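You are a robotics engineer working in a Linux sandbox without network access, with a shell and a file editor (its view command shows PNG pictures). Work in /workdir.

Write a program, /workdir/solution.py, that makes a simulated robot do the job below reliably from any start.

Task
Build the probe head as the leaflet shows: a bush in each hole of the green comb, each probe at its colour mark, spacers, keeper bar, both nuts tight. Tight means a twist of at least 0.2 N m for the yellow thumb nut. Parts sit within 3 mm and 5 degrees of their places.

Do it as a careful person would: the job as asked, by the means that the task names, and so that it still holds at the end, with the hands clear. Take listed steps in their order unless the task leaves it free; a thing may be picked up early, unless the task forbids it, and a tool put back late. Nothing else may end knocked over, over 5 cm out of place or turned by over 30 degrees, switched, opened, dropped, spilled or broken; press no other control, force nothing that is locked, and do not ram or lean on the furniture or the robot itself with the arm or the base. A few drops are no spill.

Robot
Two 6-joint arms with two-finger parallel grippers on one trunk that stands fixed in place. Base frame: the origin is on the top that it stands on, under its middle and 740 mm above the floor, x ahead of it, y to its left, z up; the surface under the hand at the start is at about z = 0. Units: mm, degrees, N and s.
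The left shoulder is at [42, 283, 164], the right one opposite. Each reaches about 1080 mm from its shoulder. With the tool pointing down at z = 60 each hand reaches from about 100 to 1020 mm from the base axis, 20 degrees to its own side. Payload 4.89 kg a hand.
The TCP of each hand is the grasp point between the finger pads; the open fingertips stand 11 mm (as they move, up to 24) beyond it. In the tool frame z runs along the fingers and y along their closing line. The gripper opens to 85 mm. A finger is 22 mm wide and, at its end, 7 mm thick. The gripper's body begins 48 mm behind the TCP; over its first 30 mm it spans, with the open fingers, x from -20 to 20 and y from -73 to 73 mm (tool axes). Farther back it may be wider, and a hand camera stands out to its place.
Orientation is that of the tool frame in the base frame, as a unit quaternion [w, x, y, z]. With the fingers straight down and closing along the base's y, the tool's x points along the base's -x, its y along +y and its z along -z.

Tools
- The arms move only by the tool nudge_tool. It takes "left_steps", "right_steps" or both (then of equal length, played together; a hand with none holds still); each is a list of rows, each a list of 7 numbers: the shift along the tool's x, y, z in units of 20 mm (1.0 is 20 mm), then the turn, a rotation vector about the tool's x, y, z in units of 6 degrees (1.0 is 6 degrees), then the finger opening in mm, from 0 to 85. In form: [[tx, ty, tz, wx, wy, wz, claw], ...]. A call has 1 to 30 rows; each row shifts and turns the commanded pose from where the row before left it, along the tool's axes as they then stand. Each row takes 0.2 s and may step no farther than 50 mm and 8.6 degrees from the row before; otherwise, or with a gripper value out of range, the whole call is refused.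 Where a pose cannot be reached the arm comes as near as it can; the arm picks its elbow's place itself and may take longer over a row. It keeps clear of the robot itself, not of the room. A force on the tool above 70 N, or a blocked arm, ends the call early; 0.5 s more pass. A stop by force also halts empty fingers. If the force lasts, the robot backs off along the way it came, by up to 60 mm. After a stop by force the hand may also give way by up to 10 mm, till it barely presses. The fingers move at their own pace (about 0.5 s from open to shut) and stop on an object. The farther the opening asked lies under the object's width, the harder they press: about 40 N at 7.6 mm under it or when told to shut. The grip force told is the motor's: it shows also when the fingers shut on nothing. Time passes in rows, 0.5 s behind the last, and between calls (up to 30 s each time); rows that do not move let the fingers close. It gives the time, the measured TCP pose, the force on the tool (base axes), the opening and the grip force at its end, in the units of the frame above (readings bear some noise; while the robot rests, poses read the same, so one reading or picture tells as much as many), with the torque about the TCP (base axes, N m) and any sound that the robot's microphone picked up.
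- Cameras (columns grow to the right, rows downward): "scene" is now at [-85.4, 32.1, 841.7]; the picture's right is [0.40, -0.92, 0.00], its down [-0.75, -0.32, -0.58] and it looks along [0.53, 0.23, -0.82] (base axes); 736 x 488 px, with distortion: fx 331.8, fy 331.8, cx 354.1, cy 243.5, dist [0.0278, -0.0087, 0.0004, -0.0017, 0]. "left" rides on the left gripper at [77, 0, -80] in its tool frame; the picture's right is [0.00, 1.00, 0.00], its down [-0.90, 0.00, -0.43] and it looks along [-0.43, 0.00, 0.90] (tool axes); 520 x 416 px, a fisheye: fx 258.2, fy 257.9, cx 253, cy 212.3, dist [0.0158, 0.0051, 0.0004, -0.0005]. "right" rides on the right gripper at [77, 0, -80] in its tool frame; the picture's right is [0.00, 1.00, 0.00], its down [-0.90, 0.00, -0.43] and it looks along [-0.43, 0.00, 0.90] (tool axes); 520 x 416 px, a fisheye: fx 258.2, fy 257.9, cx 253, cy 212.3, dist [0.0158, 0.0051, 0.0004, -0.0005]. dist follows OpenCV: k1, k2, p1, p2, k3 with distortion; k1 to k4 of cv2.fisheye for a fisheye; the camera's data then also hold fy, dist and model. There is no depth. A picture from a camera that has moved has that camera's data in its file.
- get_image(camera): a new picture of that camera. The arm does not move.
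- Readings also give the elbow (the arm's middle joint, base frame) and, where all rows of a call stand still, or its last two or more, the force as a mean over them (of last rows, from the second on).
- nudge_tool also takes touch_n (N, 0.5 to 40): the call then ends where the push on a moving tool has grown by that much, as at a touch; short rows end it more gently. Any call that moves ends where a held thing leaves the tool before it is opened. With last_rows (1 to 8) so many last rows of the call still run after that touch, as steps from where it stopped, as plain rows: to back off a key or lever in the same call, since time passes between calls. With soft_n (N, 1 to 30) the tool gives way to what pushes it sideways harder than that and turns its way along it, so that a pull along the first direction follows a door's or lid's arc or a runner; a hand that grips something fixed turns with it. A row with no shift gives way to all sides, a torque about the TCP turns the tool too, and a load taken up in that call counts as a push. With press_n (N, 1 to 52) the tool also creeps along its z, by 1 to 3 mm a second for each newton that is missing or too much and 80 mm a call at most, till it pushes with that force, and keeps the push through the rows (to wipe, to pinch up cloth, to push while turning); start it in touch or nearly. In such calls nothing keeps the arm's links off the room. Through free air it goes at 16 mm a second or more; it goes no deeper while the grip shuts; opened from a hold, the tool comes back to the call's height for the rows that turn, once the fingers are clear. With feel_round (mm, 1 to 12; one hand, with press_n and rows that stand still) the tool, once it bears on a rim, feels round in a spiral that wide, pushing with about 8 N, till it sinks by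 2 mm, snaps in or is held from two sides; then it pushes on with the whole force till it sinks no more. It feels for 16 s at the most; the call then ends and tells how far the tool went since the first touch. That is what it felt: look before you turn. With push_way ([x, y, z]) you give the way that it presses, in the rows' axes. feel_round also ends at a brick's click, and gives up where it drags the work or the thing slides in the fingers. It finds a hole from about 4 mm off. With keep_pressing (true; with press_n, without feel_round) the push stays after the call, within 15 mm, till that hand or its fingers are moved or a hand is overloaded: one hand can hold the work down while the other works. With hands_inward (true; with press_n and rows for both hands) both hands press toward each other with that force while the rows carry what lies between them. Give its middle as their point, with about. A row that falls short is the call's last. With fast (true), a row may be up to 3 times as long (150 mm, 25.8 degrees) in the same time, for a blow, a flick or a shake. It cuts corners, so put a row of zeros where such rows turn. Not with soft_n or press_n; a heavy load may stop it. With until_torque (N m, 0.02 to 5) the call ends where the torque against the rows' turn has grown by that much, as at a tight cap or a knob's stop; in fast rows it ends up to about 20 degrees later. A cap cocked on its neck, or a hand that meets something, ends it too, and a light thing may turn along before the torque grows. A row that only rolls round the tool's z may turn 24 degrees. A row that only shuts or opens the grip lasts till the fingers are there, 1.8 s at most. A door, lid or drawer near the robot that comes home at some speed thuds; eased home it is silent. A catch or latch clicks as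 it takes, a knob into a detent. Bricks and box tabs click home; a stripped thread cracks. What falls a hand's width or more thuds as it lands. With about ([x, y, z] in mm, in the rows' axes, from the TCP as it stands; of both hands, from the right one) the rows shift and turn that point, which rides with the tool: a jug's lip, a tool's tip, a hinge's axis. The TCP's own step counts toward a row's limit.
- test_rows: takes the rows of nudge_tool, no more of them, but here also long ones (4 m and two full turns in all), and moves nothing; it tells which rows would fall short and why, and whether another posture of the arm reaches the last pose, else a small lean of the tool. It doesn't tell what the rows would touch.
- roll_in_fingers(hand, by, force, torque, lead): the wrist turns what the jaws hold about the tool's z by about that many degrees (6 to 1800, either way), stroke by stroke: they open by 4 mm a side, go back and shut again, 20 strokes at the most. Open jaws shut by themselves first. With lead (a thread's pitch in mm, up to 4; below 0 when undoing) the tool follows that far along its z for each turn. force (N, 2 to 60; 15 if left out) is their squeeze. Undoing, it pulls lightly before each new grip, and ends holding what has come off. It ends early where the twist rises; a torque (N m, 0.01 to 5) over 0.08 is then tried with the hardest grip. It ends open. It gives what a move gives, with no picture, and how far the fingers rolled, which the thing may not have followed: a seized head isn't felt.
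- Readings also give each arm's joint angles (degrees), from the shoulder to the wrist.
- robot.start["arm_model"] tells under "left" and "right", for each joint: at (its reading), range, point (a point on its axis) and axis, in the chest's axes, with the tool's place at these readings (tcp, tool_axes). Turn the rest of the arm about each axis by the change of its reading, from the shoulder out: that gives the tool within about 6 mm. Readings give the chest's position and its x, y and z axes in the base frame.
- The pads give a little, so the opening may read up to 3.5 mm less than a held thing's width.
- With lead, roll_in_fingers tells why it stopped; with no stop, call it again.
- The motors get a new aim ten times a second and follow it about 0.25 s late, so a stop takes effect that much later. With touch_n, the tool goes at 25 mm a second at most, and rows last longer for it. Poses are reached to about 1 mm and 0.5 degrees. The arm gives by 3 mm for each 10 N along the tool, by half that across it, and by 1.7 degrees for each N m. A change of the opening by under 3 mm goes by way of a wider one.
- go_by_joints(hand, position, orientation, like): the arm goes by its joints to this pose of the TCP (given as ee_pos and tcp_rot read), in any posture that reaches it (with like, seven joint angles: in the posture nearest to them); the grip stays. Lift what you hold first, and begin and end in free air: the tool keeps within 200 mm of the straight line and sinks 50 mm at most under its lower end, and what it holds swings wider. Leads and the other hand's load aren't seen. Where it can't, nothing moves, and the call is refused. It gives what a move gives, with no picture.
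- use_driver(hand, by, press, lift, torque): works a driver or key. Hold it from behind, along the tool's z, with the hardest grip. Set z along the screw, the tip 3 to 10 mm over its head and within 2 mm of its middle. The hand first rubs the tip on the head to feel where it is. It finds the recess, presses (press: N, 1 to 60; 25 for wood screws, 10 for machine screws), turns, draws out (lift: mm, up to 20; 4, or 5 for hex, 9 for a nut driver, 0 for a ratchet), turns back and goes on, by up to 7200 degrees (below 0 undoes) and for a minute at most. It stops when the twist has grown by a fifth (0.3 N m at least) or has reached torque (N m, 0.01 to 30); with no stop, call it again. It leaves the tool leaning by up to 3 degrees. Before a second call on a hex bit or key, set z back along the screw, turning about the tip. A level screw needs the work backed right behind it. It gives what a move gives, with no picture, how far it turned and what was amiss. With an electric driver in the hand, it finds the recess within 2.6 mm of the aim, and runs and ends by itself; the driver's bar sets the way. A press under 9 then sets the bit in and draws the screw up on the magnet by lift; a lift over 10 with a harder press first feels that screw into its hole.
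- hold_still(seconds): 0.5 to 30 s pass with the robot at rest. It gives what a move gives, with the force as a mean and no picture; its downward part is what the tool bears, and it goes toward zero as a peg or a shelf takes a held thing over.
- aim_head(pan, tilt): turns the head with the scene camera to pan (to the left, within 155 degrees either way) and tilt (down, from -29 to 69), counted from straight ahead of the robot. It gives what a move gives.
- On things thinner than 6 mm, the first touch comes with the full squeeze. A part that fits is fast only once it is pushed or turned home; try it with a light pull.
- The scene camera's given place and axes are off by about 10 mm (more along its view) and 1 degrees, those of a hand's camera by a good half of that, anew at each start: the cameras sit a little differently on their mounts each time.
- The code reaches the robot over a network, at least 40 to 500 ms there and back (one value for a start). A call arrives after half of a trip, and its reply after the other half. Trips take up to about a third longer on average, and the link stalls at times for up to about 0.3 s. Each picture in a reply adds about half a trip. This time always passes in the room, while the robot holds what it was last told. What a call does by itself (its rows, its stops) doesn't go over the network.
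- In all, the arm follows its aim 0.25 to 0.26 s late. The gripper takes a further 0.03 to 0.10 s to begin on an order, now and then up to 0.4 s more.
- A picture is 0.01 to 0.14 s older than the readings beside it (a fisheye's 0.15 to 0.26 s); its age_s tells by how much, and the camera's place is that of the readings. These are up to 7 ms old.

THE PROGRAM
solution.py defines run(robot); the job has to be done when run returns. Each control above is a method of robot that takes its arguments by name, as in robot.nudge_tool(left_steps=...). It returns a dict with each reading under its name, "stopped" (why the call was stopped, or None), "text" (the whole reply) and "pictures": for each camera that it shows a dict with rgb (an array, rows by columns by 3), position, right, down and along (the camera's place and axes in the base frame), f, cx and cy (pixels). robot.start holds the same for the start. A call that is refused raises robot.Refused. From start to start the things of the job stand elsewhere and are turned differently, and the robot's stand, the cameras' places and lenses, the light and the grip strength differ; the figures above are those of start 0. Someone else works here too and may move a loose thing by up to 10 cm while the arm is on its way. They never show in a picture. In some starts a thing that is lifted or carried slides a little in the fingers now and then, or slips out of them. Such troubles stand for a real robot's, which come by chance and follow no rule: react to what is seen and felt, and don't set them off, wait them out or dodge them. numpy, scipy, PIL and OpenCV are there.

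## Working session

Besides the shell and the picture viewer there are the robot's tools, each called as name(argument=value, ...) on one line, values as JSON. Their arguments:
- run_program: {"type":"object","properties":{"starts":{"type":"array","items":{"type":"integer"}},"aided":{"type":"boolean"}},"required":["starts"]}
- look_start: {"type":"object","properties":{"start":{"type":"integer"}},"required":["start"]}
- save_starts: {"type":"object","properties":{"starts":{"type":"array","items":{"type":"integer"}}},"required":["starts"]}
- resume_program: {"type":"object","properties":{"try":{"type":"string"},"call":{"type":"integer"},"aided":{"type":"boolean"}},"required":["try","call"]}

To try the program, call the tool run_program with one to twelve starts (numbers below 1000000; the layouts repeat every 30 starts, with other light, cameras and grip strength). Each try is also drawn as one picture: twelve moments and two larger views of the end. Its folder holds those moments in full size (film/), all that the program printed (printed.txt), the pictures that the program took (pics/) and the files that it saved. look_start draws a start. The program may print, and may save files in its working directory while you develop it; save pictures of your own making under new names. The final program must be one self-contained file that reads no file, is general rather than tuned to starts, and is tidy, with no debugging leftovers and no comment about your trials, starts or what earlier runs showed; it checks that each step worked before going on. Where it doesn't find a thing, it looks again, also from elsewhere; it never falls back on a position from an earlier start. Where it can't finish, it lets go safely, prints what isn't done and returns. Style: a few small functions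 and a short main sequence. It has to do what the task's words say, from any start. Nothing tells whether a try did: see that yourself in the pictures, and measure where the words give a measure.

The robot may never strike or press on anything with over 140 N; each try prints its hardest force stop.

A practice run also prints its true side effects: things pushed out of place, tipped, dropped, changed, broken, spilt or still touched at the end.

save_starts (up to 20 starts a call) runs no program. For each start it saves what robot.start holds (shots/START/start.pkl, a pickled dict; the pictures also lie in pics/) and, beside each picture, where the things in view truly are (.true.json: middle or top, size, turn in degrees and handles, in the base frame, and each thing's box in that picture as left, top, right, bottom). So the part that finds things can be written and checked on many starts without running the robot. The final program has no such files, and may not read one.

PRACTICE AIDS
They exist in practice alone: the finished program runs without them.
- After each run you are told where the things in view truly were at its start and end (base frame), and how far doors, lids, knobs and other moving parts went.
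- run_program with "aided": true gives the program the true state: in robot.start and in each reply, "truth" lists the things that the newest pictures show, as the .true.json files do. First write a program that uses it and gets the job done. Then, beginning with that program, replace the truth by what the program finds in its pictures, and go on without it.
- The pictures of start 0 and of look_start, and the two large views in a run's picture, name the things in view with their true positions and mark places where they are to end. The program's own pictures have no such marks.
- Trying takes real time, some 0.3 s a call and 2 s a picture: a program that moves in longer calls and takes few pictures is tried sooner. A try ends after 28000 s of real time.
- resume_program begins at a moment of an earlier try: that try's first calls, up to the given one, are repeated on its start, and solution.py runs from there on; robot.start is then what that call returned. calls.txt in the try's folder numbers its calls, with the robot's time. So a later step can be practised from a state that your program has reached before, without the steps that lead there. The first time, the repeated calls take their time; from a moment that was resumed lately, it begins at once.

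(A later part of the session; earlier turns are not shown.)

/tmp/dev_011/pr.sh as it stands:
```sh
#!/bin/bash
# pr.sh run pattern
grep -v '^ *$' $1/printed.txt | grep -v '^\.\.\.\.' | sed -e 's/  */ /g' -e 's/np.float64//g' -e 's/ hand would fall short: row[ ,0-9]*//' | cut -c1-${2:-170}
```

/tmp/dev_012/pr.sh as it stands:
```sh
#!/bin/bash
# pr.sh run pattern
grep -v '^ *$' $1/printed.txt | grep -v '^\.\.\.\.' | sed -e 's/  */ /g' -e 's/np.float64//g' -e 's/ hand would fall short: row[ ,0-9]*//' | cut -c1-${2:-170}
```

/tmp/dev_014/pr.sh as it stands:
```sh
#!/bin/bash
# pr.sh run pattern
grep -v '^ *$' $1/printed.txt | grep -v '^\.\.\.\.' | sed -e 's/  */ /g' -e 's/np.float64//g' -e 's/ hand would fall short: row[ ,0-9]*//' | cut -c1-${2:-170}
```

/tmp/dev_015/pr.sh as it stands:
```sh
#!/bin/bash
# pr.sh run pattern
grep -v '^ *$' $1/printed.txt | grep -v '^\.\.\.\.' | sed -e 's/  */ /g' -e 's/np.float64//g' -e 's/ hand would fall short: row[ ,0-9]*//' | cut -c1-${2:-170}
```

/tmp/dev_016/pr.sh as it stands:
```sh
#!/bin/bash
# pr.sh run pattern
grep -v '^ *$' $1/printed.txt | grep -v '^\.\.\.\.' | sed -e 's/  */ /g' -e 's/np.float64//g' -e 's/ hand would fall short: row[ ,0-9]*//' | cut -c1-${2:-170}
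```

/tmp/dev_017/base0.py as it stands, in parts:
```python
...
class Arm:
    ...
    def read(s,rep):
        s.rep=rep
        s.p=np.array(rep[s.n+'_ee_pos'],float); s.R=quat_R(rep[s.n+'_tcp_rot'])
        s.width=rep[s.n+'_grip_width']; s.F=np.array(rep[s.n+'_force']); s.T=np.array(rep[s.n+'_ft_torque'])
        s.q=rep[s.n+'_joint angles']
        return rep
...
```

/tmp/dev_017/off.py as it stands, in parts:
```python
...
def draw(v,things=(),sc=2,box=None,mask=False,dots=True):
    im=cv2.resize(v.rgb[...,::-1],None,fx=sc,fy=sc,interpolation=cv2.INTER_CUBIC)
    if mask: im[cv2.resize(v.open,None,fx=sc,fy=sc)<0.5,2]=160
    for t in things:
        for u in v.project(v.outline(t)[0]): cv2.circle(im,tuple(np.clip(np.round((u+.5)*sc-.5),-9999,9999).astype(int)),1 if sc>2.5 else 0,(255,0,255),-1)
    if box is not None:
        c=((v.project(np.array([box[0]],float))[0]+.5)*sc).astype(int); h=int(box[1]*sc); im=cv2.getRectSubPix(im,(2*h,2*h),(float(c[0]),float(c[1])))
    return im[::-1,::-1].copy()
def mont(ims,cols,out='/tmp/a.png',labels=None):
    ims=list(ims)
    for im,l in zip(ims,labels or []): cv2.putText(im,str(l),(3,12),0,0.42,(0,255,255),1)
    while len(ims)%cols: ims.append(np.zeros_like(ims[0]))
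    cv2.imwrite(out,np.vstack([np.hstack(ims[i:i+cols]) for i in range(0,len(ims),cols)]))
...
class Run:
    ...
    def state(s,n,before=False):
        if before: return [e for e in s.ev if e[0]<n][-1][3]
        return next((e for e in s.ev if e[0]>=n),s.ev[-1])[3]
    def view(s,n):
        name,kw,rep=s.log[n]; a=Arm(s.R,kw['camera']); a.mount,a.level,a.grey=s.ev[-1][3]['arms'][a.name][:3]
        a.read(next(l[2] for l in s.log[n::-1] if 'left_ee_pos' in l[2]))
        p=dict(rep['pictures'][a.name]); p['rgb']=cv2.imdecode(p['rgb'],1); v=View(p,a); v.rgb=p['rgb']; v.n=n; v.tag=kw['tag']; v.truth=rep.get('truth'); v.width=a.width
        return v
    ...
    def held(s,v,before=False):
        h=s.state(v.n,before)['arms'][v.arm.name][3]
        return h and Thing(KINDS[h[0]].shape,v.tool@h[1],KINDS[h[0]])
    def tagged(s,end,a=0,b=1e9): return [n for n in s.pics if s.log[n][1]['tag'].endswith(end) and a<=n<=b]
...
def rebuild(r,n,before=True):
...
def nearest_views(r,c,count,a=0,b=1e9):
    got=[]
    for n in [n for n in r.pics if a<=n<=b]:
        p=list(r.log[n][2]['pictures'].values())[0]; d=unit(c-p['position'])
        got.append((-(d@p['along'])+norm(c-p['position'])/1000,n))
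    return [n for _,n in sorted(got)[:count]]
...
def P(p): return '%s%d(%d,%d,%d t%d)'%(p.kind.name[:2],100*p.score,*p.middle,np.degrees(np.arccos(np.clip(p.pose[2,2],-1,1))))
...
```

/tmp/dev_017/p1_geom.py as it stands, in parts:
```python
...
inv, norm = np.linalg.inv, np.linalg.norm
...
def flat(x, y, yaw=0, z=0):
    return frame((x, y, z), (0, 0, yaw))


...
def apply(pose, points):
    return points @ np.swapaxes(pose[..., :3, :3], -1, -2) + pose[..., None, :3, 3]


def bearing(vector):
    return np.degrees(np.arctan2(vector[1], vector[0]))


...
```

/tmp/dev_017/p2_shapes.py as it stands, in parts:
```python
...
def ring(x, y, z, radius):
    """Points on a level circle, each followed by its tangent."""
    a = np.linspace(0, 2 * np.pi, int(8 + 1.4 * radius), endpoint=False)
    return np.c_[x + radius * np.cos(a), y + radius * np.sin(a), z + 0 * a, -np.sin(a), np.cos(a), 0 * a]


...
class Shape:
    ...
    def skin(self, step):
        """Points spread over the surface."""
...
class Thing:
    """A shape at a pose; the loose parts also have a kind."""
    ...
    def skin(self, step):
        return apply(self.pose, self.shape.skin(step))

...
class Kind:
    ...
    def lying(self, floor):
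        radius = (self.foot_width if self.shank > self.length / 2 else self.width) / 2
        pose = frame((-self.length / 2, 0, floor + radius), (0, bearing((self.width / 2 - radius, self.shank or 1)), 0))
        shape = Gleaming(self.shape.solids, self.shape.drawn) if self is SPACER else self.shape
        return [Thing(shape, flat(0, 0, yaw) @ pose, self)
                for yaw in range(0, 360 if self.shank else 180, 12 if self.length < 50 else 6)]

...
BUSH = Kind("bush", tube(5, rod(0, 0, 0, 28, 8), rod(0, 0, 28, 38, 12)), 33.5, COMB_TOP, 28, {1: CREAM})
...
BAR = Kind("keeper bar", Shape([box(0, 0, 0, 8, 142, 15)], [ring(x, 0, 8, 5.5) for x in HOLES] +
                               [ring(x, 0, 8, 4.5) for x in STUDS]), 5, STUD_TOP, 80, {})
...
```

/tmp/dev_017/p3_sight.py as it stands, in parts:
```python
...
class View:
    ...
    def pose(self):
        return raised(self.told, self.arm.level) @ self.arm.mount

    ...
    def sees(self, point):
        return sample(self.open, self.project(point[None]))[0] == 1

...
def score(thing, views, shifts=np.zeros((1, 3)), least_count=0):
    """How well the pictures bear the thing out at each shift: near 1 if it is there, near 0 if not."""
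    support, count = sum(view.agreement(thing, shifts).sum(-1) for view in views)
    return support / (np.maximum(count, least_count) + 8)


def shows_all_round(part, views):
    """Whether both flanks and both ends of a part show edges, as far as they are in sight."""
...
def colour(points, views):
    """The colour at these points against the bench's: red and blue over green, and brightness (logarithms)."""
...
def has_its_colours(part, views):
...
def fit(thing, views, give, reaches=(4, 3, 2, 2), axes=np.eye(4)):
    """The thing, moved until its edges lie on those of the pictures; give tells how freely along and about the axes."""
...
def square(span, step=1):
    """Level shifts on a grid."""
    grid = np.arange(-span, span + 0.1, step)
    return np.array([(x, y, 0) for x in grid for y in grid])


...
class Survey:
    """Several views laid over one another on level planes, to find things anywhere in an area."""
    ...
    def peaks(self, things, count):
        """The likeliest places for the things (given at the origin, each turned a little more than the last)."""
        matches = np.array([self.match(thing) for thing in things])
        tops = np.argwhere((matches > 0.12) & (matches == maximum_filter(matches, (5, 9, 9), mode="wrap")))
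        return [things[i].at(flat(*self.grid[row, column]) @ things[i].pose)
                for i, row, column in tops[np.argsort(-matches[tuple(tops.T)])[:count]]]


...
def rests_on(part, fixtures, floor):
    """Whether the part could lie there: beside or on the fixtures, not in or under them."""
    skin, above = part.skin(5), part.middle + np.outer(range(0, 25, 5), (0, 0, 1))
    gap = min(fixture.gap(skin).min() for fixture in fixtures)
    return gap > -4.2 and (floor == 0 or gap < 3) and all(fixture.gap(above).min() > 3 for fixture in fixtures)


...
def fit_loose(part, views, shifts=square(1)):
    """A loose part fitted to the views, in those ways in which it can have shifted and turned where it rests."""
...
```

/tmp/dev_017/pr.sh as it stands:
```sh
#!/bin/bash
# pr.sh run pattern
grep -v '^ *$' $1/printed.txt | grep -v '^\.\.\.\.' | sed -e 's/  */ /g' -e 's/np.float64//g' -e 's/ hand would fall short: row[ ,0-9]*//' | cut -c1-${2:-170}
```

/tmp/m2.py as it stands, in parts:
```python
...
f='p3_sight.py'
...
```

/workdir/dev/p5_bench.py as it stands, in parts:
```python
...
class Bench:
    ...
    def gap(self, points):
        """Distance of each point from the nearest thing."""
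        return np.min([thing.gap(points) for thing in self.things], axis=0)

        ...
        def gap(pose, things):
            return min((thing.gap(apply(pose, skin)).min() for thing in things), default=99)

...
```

```bash
cd /workdir; dev/pr.sh runs/017_start24 200 | grep -v "look_at_held\|look_closely" | awk '/= bush 90/{f=1} f' | head -30; echo ......; dev/pr.sh runs/017_start24 200 | head -5; echo; dev/pr.sh runs/017_start28 200 | grep -v "test \[\|look_at_held" | awk 'NR<4{print} /= bush 90/{f=1} f' | head -20; echo;  dev/pr.sh runs/017_start25 200 | grep -v "test \[\|look_at_held\|look_closely" | awk '/= red/{f=1} f' | head -80
```

```text
#168 277s add =========== bush 90
#168 277s examine 
Trying again: the left hand cannot get at the bush.
#177 320s inspect None 
#189 331s survey bu56(340,512) (12 cpu)
#189 331s examine 
Trying again: the left hand cannot get at the bush.
#196 370s inspect None 
#208 382s survey bu56(340,512) (14 cpu)
#208 382s examine 
Trying again: the left hand cannot get at the bush.
#215 422s inspect None 
#227 436s survey bu50(340,513) (12 cpu)
#251 469s survey bu52(340,512) (35 cpu)
Trying again: the left arm cannot get out of the way.
#258 510s inspect None 
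#264 517s survey bu54(340,512) (17 cpu)
#285 554s survey bu48(340,513) (32 cpu)
Trying again: the left arm cannot get out of the way.
#292 594s inspect None 
#301 607s survey bu57(340,512) (14 cpu)
#325 642s survey bu50(340,512) bu44(334,496) (34 cpu)
#325 642s examine 
#327 642s pick ('left', 'bush [334.9 496.2 25.9] t0 s0.45', '[338. 492.9 82.2] yaw -46 p -30.0 l 0.0')
Trying again: the bush is not where it was seen.
#338 688s inspect None 
#344 696s survey bu58(340,512) (15 cpu)
Trying again: the left arm cannot get out of the way.
#351 723s inspect None 
#360 734s survey bu56(340,512) (10 cpu)
......
#24 39s overview ('left', '[321.8 165.6 0. ] t0 s0.73', 151, '[ 397.3 -164.9 -0. ] t0 s0.70') (11 cpu)
#24 39s add =========== bush -90
#39 55s survey ke87(298,455) bu78(368,415) bu66(481,418) bu66(445,314) bu62(360,307) bu56(340,512) bu55(463,474) (12 cpu)
#39 55s examine 
#41 55s pick ('left', 'bush [368.1 415.8 10.7] t0 s0.79', '[370.9 414.9 66.2] yaw -18 p -10.0 l 0.0')

#27 42s overview ('left', '[304.3 124.5 0. ] t0 s0.73', 40, '[ 397.8 -165.1 0. ] t0 s0.73') (11 cpu)
#27 42s add =========== bush -90
#45 60s survey ke88(297,454) bu78(427,414) bu78(367,414) bu64(404,312) bu63(381,518) bu58(476,347) buT79_32(497,469) (10 cpu)
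#166 234s add =========== bush 90
Trying again: the bush is not where it was seen.
#177 251s inspect None 
#189 264s survey (11 cpu)
#222 309s survey (38 cpu)
#265 394s survey nu80(274,-206) nu78(243,-318) sp67(312,-152) bl66(427,-164) re65(367,-164) re64(367,-104) bl63(427,-224) re62(367,-224) sp58(157,-83) bl57(427,-104) (12 cpu)
#298 442s survey (27 cpu)
#334 511s survey (39 cpu)
#367 580s survey (28 cpu)
#403 651s survey (31 cpu)
#436 722s survey (24 cpu)
Not done: no bush is in sight. Still to be fitted: bush, red probe, red probe, red probe, black probe, black probe, black probe, spacer, spacer, keeper bar, nut, nut.
#438 747s cpu 246

#186 290s add =========== red probe -90
#231 353s survey nu81(280,-211) nu76(253,-291) bl63(427,-64) re63(367,-64) sp63(324,-75) re62(367,-124) re62(367,-4) bl60(427,-124) sp60(232,-58) bl59(427,-4) (13 cpu)
#231 353s examine 
#233 353s pick ('right', 'red probe [367.4 -64.5 10.3] t0 s0.64', '[367.4 -64.5 80.3] yaw 39 p 0.0 l 0.0')
Trying again: the red probe slipped out of the fingers.
 #242 377s ['inspect'] nudge z 134.7 [ 0.3 -1.2 -0.3] stopped in row 1 (right hand): the held thing left the tool; the commanded pose is now the measured one
#249 390s inspect None 
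#261 402s survey re62(366,-65) re61(367,-4) re61(367,-124) (16 cpu)
#261 402s examine 
#263 402s pick ('right', 'red probe [367.1 -4.4 10.5] t0 s0.62', '[367.1 -4.4 80.5] yaw 38 p 0.0 l 0.0')
#271 428s pick ('held [-0.3 0. 69.4] r [ 0. -0.1 0. ] s0.00', 17.0) 
#279 439s aim ('[379. 175.5 139.9] yaw 10 p -0.1 l 0.0', '[289.8 160.2 0. ] t0 s0.64') 
 #281 444s ['insert'] nudge z 91.5 [-0.2 0.1 -0.1] stopped in row 11 (right hand): TOUCH
#284 447s inspect red probe [379.4 176. 21.6] t0 s0.53 
#284 447s add =========== red probe -18
#284 447s examine 
#286 447s pick ('right', 'red probe [ 367.4 -124.4 10.1] t0 s0.61', '[ 367.4 -124.4 80.1] yaw 24 p 0.0 l 0.0')
#295 460s pick ('held [-1.3 0. 69.3] r [ 0. -0.2 0. ] s0.00', 16.8) 
#303 472s aim ('[307.2 163.5 139.6] yaw 10 p -0.3 l 0.3', '[289.5 160.4 0. ] t0 s0.62') 
#308 480s inspect red probe [306.8 164.5 20.6] t0 s0.51 
#308 480s add =========== red probe 54
#310 486s examine 
#312 486s pick ('left', 'red probe [366.8 -65.3 10.5] t0 s0.62', '[366.8 -65.3 80.5] yaw -51 p 0.0 l 0.0')
#322 509s pick ('held [ 1.1 -0. 70.3] r [0. 0.3 0. ] s0.00', 16.6) 
#330 520s aim ('[238.4 150.5 142.5] yaw 10 p 0.3 l 0.7', '[289.4 159.2 0. ] t0 s0.59') 
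 #332 526s ['insert'] nudge z 94.5 [ 0.5 -0.3 0.5] stopped in row 11 (left hand): TOUCH
#335 528s inspect red probe [236.5 150.2 24.1] t0 s0.42 
#335 528s add =========== black probe -54
#338 541s examine 
#340 541s pick ('right', 'black probe [427.6 -64.3 10.9] t0 s0.64', '[427.6 -64.3 80.9] yaw 23 p 0.0 l 0.0')
#349 555s pick ('held [ 0.2 0. 69.1] r [0. 0.1 0. ] s0.00', 16.8) 
#355 564s aim ('[344.2 168.9 139.9] yaw 10 p 0.2 l 0.4', '[289.8 160.2 0. ] t0 s0.69') 
#360 572s inspect black probe [343.8 169.7 22. ] t0 s0.53 
#360 572s add =========== black probe 18
#360 572s examine 
#362 572s pick ('right', 'black probe [ 427.6 -124.4 10.2] t0 s0.61', '[ 427.6 -124.4 80.2] yaw 23 p 0.0 l 0.0')
#370 585s pick ('held [ 0.3 0. 70.1] r [ 0. -0.1 0. ] s0.00', 9.0) 
 #377 594s ['aim'] nudge z 185.7 [-0.2 -0.2 -1. ] stopped in row 2 (right hand): TOUCH
Trying again: something is in the way of the black probe.
 #382 598s ['aim'] nudge z 185.4 [-1.1 -0.5 0.4] stopped in row 2 (right hand): TOUCH
Trying again: something is in the way of the black probe.
#383 599s put_down (13, array([ 428.2, -124.1, 9.8]), (1.0))
 #387 609s ['put_down'] nudge z 92.4 [-0.3 0.5 -0.8] stopped in row 17 (right hand): TOUCH
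#397 626s inspect None 
#409 638s survey bl90(428,-124) bl54(427,-4) (16 cpu)
#411 659s examine 
#413 659s pick ('left', 'black probe [ 428.2 -124.1 9.8] t0 s0.90', '[ 428.2 -124.1 79.8] yaw -40 p 0.0 l 0.0')
Trying again: the black probe is not where it was seen.
#425 688s inspect None 
#437 700s survey bl65(426,-5) (13 cpu)
#440 726s examine 
#442 726s pick ('right', 'black probe [426.9 -5.2 10. ] t0 s0.66', '[426.9 -5.2 80. ] yaw 41 p 0.0 l 0.0')
#450 739s pick ('held [ 0.5 0. 70.1] r [0. 0.3 0. ] s0.00', 16.8) 
#456 748s aim ('[273.2 155.6 140.2] yaw 10 p 0.5 l 0.6', '[289.8 160.2 0. ] t0 s0.61') 
#461 756s inspect black probe [272.8 156.7 21. ] t0 s0.52 
#461 756s add =========== black probe 90
#495 792s survey (27 cpu)
#532 864s survey (30 cpu)
#567 937s survey (29 cpu)
#600 1008s survey (31 cpu)
#635 1080s survey (28 cpu)
#671 1156s survey (29 cpu)
Not done: no black probe is in sight. Still to be fitted: black probe, spacer, spacer, keeper bar, nut, nut.
#674 1191s cpu 278
```

```bash
cd /workdir; export OMP_NUM_THREADS=1; dev/pr.sh runs/017_start25 200 | awk '/= black probe 18/{f=1} /#397/{f=0} f'; cat > /tmp/u3.py <<'E'
exec(open('/workdir/dev/off.py').read())
r=Run('017_start25')
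for n in range(365,392):
    l=r.log[n]
    if l[0]=='nudge_tool': print(n,l[1].get('tag'),l[2].get('right_ee_pos'),l[2].get('right_grip_width'),l[2].get('right_force'),(l[2].get('stopped') or '')[:40])
ns=[n for n in r.pics if 366<=n<=391]+[n for n in r.pics if 413<=n<=418][:1]+nearest_views(r,np.array([489,-117,30.]),2,461)
ims=[draw(r.view(n),[x for x in [r.held(r.view(n))] if x],1) for n in ns]
mont(ims,3,labels=ns)
E
rm -f /tmp/a.png; python /tmp/u3.py
```

```text
#360 572s add =========== black probe 18
#360 572s examine 
#362 572s pick ('right', 'black probe [ 427.6 -124.4 10.2] t0 s0.61', '[ 427.6 -124.4 80.2] yaw 23 p 0.0 l 0.0')
#365 577s look_closely d [ 0.5 0.2 -0.1] s0.60 
#367 580s look_closely d [ 0.2 0.1 -0.3] s0.60 
#370 585s pick ('held [ 0.3 0. 70.1] r [ 0. -0.1 0. ] s0.00', 9.0) 
#373 590s look_at_held held [22. -0.4 66.6] r [-0.1 23.9 0.1] s0.34 
#376 592s look_at_held held [21.9 -1. 66.3] r [-0.5 23.9 0.2] s0.31 
 #377 594s ['aim'] nudge z 185.7 [-0.2 -0.2 -1. ] stopped in row 2 (right hand): TOUCH
Trying again: something is in the way of the black probe.
#381 597s look_at_held held [22.9 -1.4 73.2] r [-0.4 23.9 0.2] s0.22 
 #382 598s ['aim'] nudge z 185.4 [-1.1 -0.5 0.4] stopped in row 2 (right hand): TOUCH
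Trying again: something is in the way of the black probe.
#383 599s put_down (13, array([ 428.2, -124.1, 9.8]), (1.0))
#386 604s look_at_held held [21.9 -1.2 73.2] r [-0.9 23.9 0.3] s0.15 
 #387 609s ['put_down'] nudge z 92.4 [-0.3 0.5 -0.8] stopped in row 17 (right hand): TOUCH
366 add/fetch/pick [427.6, -125.4, 79.7] 29.7 [0.7, -0.1, -0.7] 
368 add/fetch/pick [428.9, -124.7, 79.7] 29.7 [0.2, -0.4, 0.2] 
369 add/fetch/pick [428.9, -124.7, 79.7] 16.8 [0.6, -0.3, 0.1] 
370 add/fetch/pick [428.6, -124.1, 133.6] 9.0 [0.2, -0.1, -0.1] 
372 add/insert [271.9, 157.0, 183.4] 9.0 [-0.1, 0.3, -0.3] 
375 add/insert/aim [266.0, 154.7, 186.6] 9.0 [0.3, -0.5, -0.7] 
377 add/insert/aim [266.0, 154.7, 185.7] 9.0 [-0.2, -0.2, -1.0] stopped in row 2 (right hand): the force
378 add/insert/aim [265.9, 154.8, 185.8] 9.0 [0.8, 0.1, 0.1] 
380 add/insert [266.6, 156.1, 186.6] 9.0 [0.4, -0.8, -1.8] 
382 add/insert/aim [266.9, 156.5, 185.4] 9.0 [-1.1, -0.5, 0.4] stopped in row 2 (right hand): the force
383 add/insert/aim [266.8, 156.5, 185.6] 9.0 [-1.1, -0.2, 0.0] 
385 add/put_down [418.6, -126.8, 182.8] 9.0 [-0.1, -0.6, 0.1] 
387 add/put_down [418.9, -126.2, 92.4] 9.0 [-0.3, 0.5, -0.8] stopped in row 17 (right hand): the forc
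388 add/put_down [419.1, -126.2, 93.2] 22.3 [-0.6, 0.0, 0.1] 
389 add/put_down [418.6, -127.2, 123.3] 22.3 [-0.2, 0.4, -0.1] 
390 add/inspect [418.8, -127.1, 159.3] 22.3 [0.5, -0.3, 0.2] 
391 add/inspect [419.2, -127.1, 184.1] 22.3 [0.3, -0.1, -1.0] 
```

View /tmp/a.png

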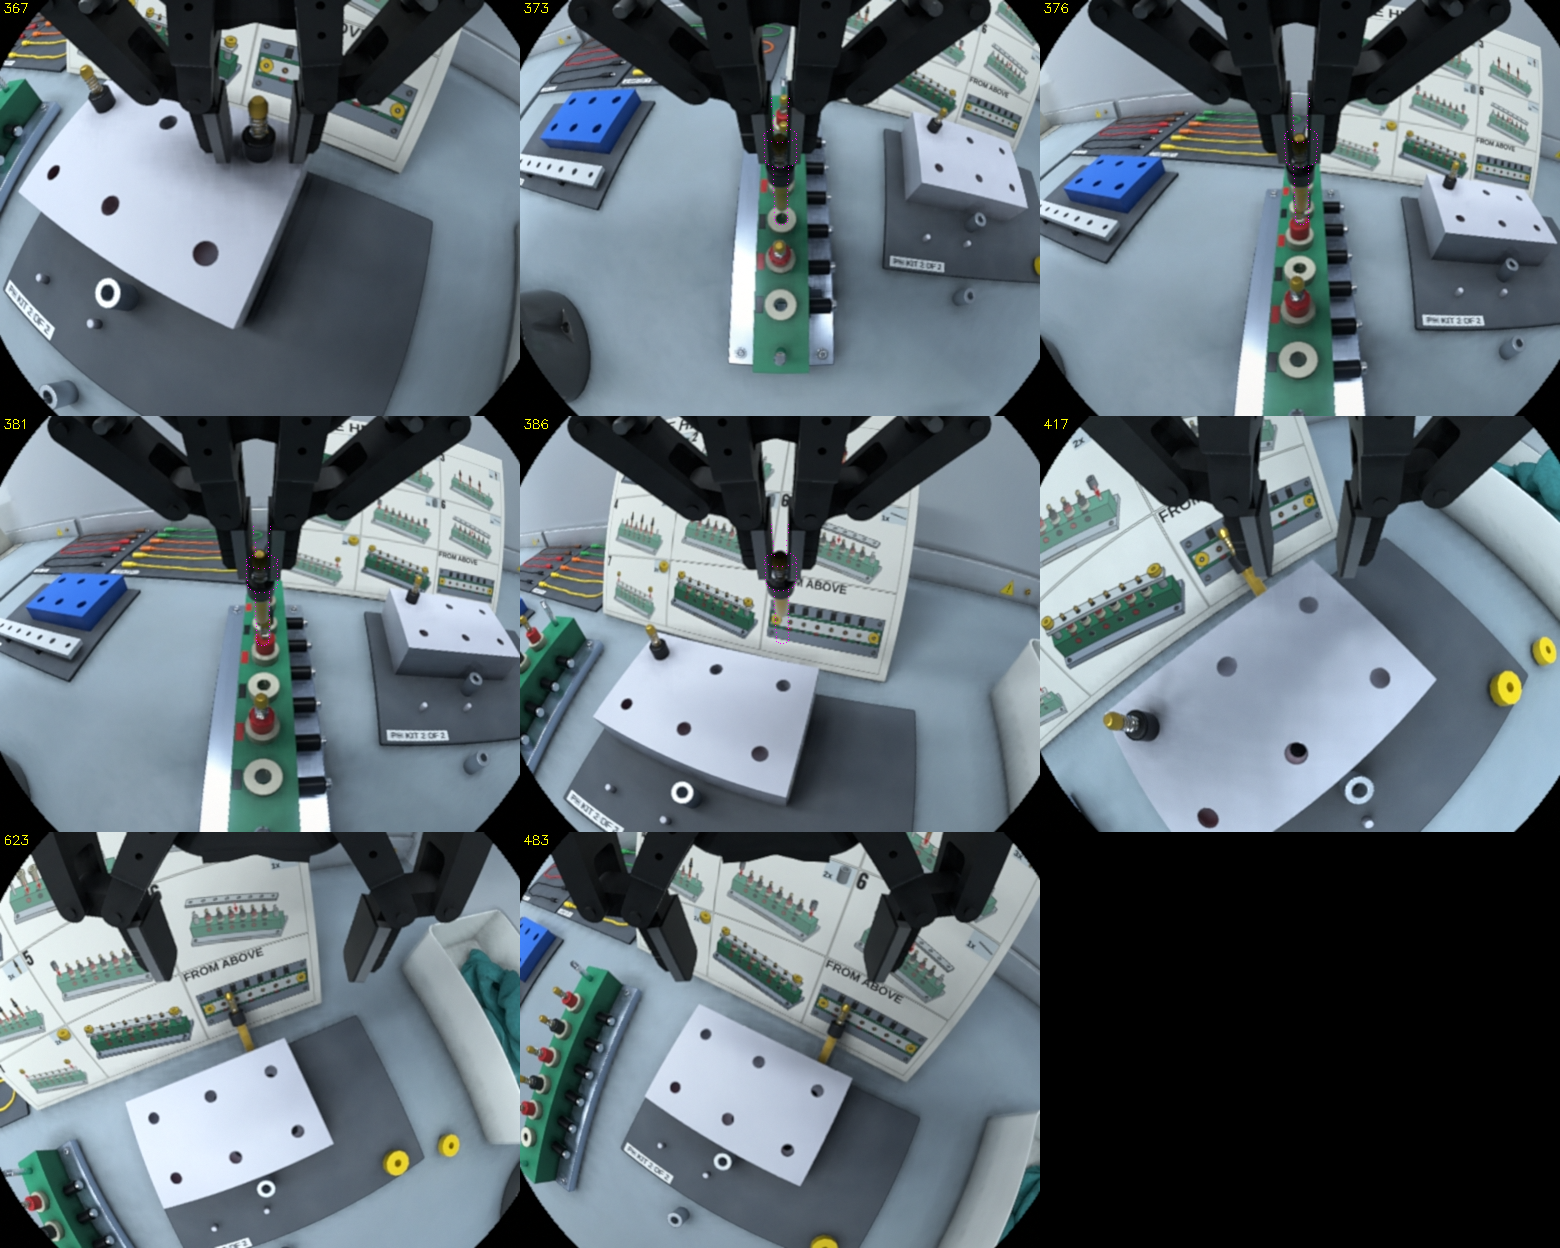

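```bash
cd /workdir; export OMP_NUM_THREADS=1; cat > /tmp/u3.py <<'E'
exec(open('/workdir/dev/off.py').read())
r=Run('017_start28'); c=np.array([485,464,14.])
ns=r.tagged('examine',166,180)+nearest_views(r,c,7,177)
st=r.state(45); b=[Thing(BUSH.shape,p,BUSH,s) for k,p,s in st['parts'] if k=='bush' and norm(p[:3,3]-c)<40][0]
print(b.pose)
ims=[draw(r.view(n),[b] if i==0 else [],4,(c,48)) for i,n in enumerate(ns)]
mont(ims,4,labels=ns)
E
rm -f /tmp/a.png; python /tmp/u3.py
```

```text
[[  0.16  -0.4    0.9  468.08]
 [  0.07   0.92   0.39 457.  ]
 [ -0.98   0.     0.18   7.59]
 [  0.     0.     0.     1.  ]]
```

View /tmp/a.png

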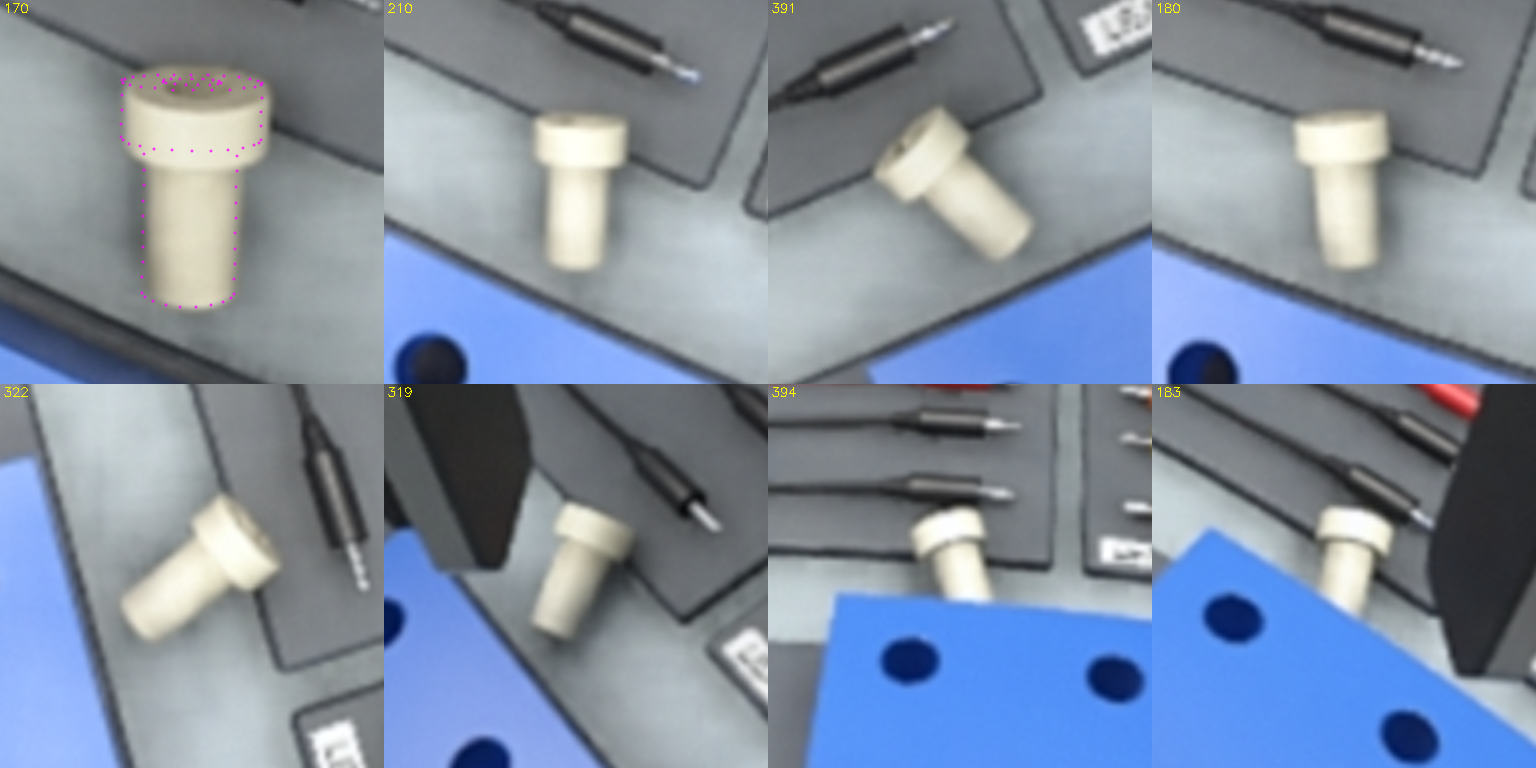

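```bash
cd /workdir; export OMP_NUM_THREADS=1; cat > /tmp/u7.py <<'E'
exec(open('/workdir/dev/off.py').read())
r=Run('017_start28'); c=np.array([485,464,14.])
job=rebuild(r,189); b=job.bench
fixtures=[t for t in b.things if t.kind in (None,BAR)]
def report(tag,p,vs):
    print(tag,P(p),p.pose[:3,3].round(1),'col',has_its_colours(p,vs),colour(apply(p.pose, ring(0,0,33,8.4)[:,:3]),vs),'round',shows_all_round(p,vs),'gap',min(f.gap(p.skin(5)).min() for f in fixtures).round(1))
st=r.state(45); old=[Thing(BUSH.shape,p,BUSH,s) for k,p,s in st['parts'] if k=='bush' and norm(p[:3,3]-c)<40][0]
vs=[r.view(170)]
report('examine',fit_loose(old,vs,square(10)),vs)
for a,z in ((177,189),(189,222),(298,334)):
    vs=[r.view(n) for n in r.pics if a<n<=z]; vs=[v for v in vs if v.sees(c)]
    sv=Survey(vs,c[:2]-60,c[:2]+60)
    for floor in (0,8):
        for g in sv.peaks(BUSH.lying(floor),300)[:4]:
            print(a,floor,P(g),bearing(g.pose[:,2]).round(),rests_on(g,fixtures,floor),score(g,vs).round(2),end=' '); report('->',fit_loose(g,vs),vs)
    free=fit(old,vs,(5,5,5,0,10,10),(6,4,3,2,2),flat(0,0,bearing(old.pose[:,2]))); report('free',free,vs)
v=[r.view(170)]; report('free seen from 170',fit(free,v,(1,1,1,0,1,1)),v)
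E
python /tmp/u7.py
```

```text
examine bu46(495,467,13 t80) [465.2 455.9   8. ] col True [ 0.09 -0.11  0.24] round False gap -1.1
177 0 bu0(496,468,12 t81) 24.0 True [0.23] -> bu27(497,468,12 t81) [467.6 455.5   8. ] col True [ 0.08 -0.09  0.19] round True gap -2.1
177 0 bu0(497,468,12 t81) -168.0 True [0.02] -> bu7(498,469,12 t94) [529.  482.8  15.4] col True [ 0.08 -0.09  0.13] round False gap -2.2
177 0 bu0(500,442,12 t81) 180.0 True [0.14] -> bu13(500,441,12 t80) [533.4 441.6   7.5] col True [ 0.03  0.01 -0.39] round False gap -2.5
177 0 bu0(516,410,12 t81) 180.0 True [0.12] -> bu18(518,410,12 t93) [550.5 416.6  14.6] col True [ 0.04  0.   -0.41] round False gap -2.4
177 8 bu0(492,473,20 t81) 12.0 True [0.09] -> bu17(492,471,20 t85) [462.2 459.1  18.2] col True [ 0.08 -0.08  0.22] round False gap 3.6
177 8 bu0(494,465,20 t81) 24.0 False [0.24] -> bu50(497,468,20 t67) [469.2 457.    7.7] col True [ 0.08 -0.09  0.27] round True gap 3.6
177 8 bu0(448,490,20 t81) 0.0 False [0.06] -> bu19(450,487,20 t79) [417.8 484.   14.8] col False [-0.31  0.45 -0.15] round False gap -14.9
177 8 bu0(445,507,20 t81) -108.0 True [0.05] -> bu9(445,508,20 t73) [449.1 539.7  11.5] col True [ 0.03  0.03 -0.27] round False gap -3.8
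free bu49(497,468,19 t67) [469.2 457.    7.3] col True [ 0.08 -0.09  0.27] round True gap 3.2
189 0 bu0(496,468,12 t81) 24.0 True [0.16] -> bu20(496,467,13 t83) [466.6 455.5   9.2] col True [ 0.08 -0.09  0.12] round False gap -2.0
189 0 bu0(496,467,12 t81) -156.0 True [-0.01] -> bu-1(496,467,12 t84) [526.7 481.    9.6] col True [ 0.08 -0.09  0.17] round False gap -2.5
189 0 bu0(500,444,12 t81) 180.0 True [0.04] -> bu4(500,443,12 t80) [533.4 441.9   7. ] col True [ 0.03  0.02 -0.37] round False gap -2.4
189 0 bu0(447,508,12 t81) -108.0 True [0.01] -> bu13(446,510,12 t98) [449.6 542.5  17.8] col True [ 0.03  0.03 -0.31] round False gap -3.8
189 8 bu0(494,467,20 t81) 24.0 False [0.28] -> bu43(497,468,20 t67) [469.  457.3   7.7] col True [ 0.08 -0.09  0.26] round True gap 3.6
189 8 bu0(490,475,20 t81) 12.0 True [0.1] -> bu16(490,474,20 t90) [457.2 472.5  21. ] col True [ 0.08 -0.07  0.1 ] round False gap 4.1
189 8 bu0(491,444,20 t81) 0.0 True [0.08] -> bu9(490,444,20 t83) [457.6 445.1  17. ] col True [ 0.02  0.01 -0.32] round False gap 1.1
189 8 bu0(446,504,20 t81) -96.0 True [0.04] -> bu5(445,503,20 t80) [449.9 536.   15.6] col False [-0.11  0.3  -0.28] round False gap -2.4
free bu43(497,468,20 t67) [469.  457.3   7.6] col True [ 0.08 -0.09  0.26] round True gap 3.5
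298 0 bu0(497,468,12 t81) 24.0 True [0.13] -> bu19(498,468,13 t84) [467.7 456.2  10.2] col True [ 0.08 -0.08  0.01] round False gap -1.9
298 0 bu0(497,468,12 t81) -156.0 True [-0.01] -> bu-1(497,468,12 t84) [528.3 481.    9.7] col True [ 0.08 -0.08  0.04] round False gap -2.4
298 0 bu0(500,444,12 t81) 180.0 True [0.04] -> bu5(500,444,12 t81) [533.2 441.4   8. ] col True [ 0.03  0.03 -0.48] round False gap -2.4
298 0 bu0(475,471,12 t81) -72.0 True [0.09] -> bu10(476,471,12 t80) [462.8 500.8   7. ] col True [ 0.03  0.   -0.16] round False gap -1.1
298 8 bu0(494,467,20 t81) 24.0 False [0.26] -> bu37(496,468,20 t72) [467.9 455.7  10.5] col True [ 0.08 -0.09  0.23] round True gap 3.9
298 8 bu0(445,497,20 t81) 84.0 False [0.11] -> bu13(445,498,20 t79) [444.5 465.9  14.3] col False [-0.41  0.46 -0.18] round False gap -13.6
298 8 bu0(447,505,20 t81) -96.0 True [0.04] -> bu4(447,505,20 t85) [450.3 538.7  18.1] col False [-0.27  0.42 -0.23] round False gap 0.1
298 8 bu0(488,461,20 t81) -84.0 False [0.05] -> bu5(489,461,20 t80) [484.2 493.4  14.9] col True [ 0.08 -0.09  0.17] round False gap 5.6
free bu36(497,468,20 t67) [469.1 456.8   8.2] col True [ 0.08 -0.08  0.24] round True gap 3.6
free seen from 170 bu58(497,468,18 t68) [468.9 457.    6.4] col True [ 0.09 -0.12  0.2 ] round True gap 2.2
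```

```bash
cd /workdir; ls; ls dev; wc -l dev/*.py; cat dev/build.sh; cat dev/ed.py
```

```text
dev
pics
runs
shots
solution.py
start0
tools_show.py
ba.py
base0.py
build.sh
cam.py
combfit.py
crop.py
data1.py
ed.py
exp.py
f.sh
mont.py
mounts.pkl
off.py
only.py
ortho.py
p1_geom.py
p2_shapes.py
p3_sight.py
p4_arm.py
p5_bench.py
p6_job.py
pr.sh
st.py
state.py
t_cal.py
t_survey.py
tail.py
    34 dev/ba.py
    54 dev/base0.py
    23 dev/cam.py
    54 dev/combfit.py
    12 dev/crop.py
   106 dev/data1.py
     4 dev/ed.py
    11 dev/exp.py
    14 dev/mont.py
   131 dev/off.py
     2 dev/only.py
    17 dev/ortho.py
    76 dev/p1_geom.py
   224 dev/p2_shapes.py
   363 dev/p3_sight.py
   141 dev/p4_arm.py
   246 dev/p5_bench.py
   453 dev/p6_job.py
     1 dev/st.py
     5 dev/state.py
    14 dev/t_cal.py
    24 dev/t_survey.py
    88 dev/tail.py
  2097 total
#!/bin/bash
cd /workdir/dev; cat p[0-9]_*.py $@ > ../solution.py; python -m pyflakes ../solution.py 2>/dev/null; python -c "exec(open('../solution.py').read())"; wc -l ../solution.py
def rep(f,a,b,n=1):
    f='/workdir/dev/'+f; s=open(f).read(); assert s.count(a)>=1,(f,a); assert n!=1 or s.count(a)==1,(f,a,s.count(a)); open(f,'w').write(s.replace(a,b))
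def between(f,a,b,new):
    f='/workdir/dev/'+f; s=open(f).read(); i=s.index(a); j=s.index(b,i) if b else len(s); open(f,'w').write(s[:i]+new+s[j:])
```

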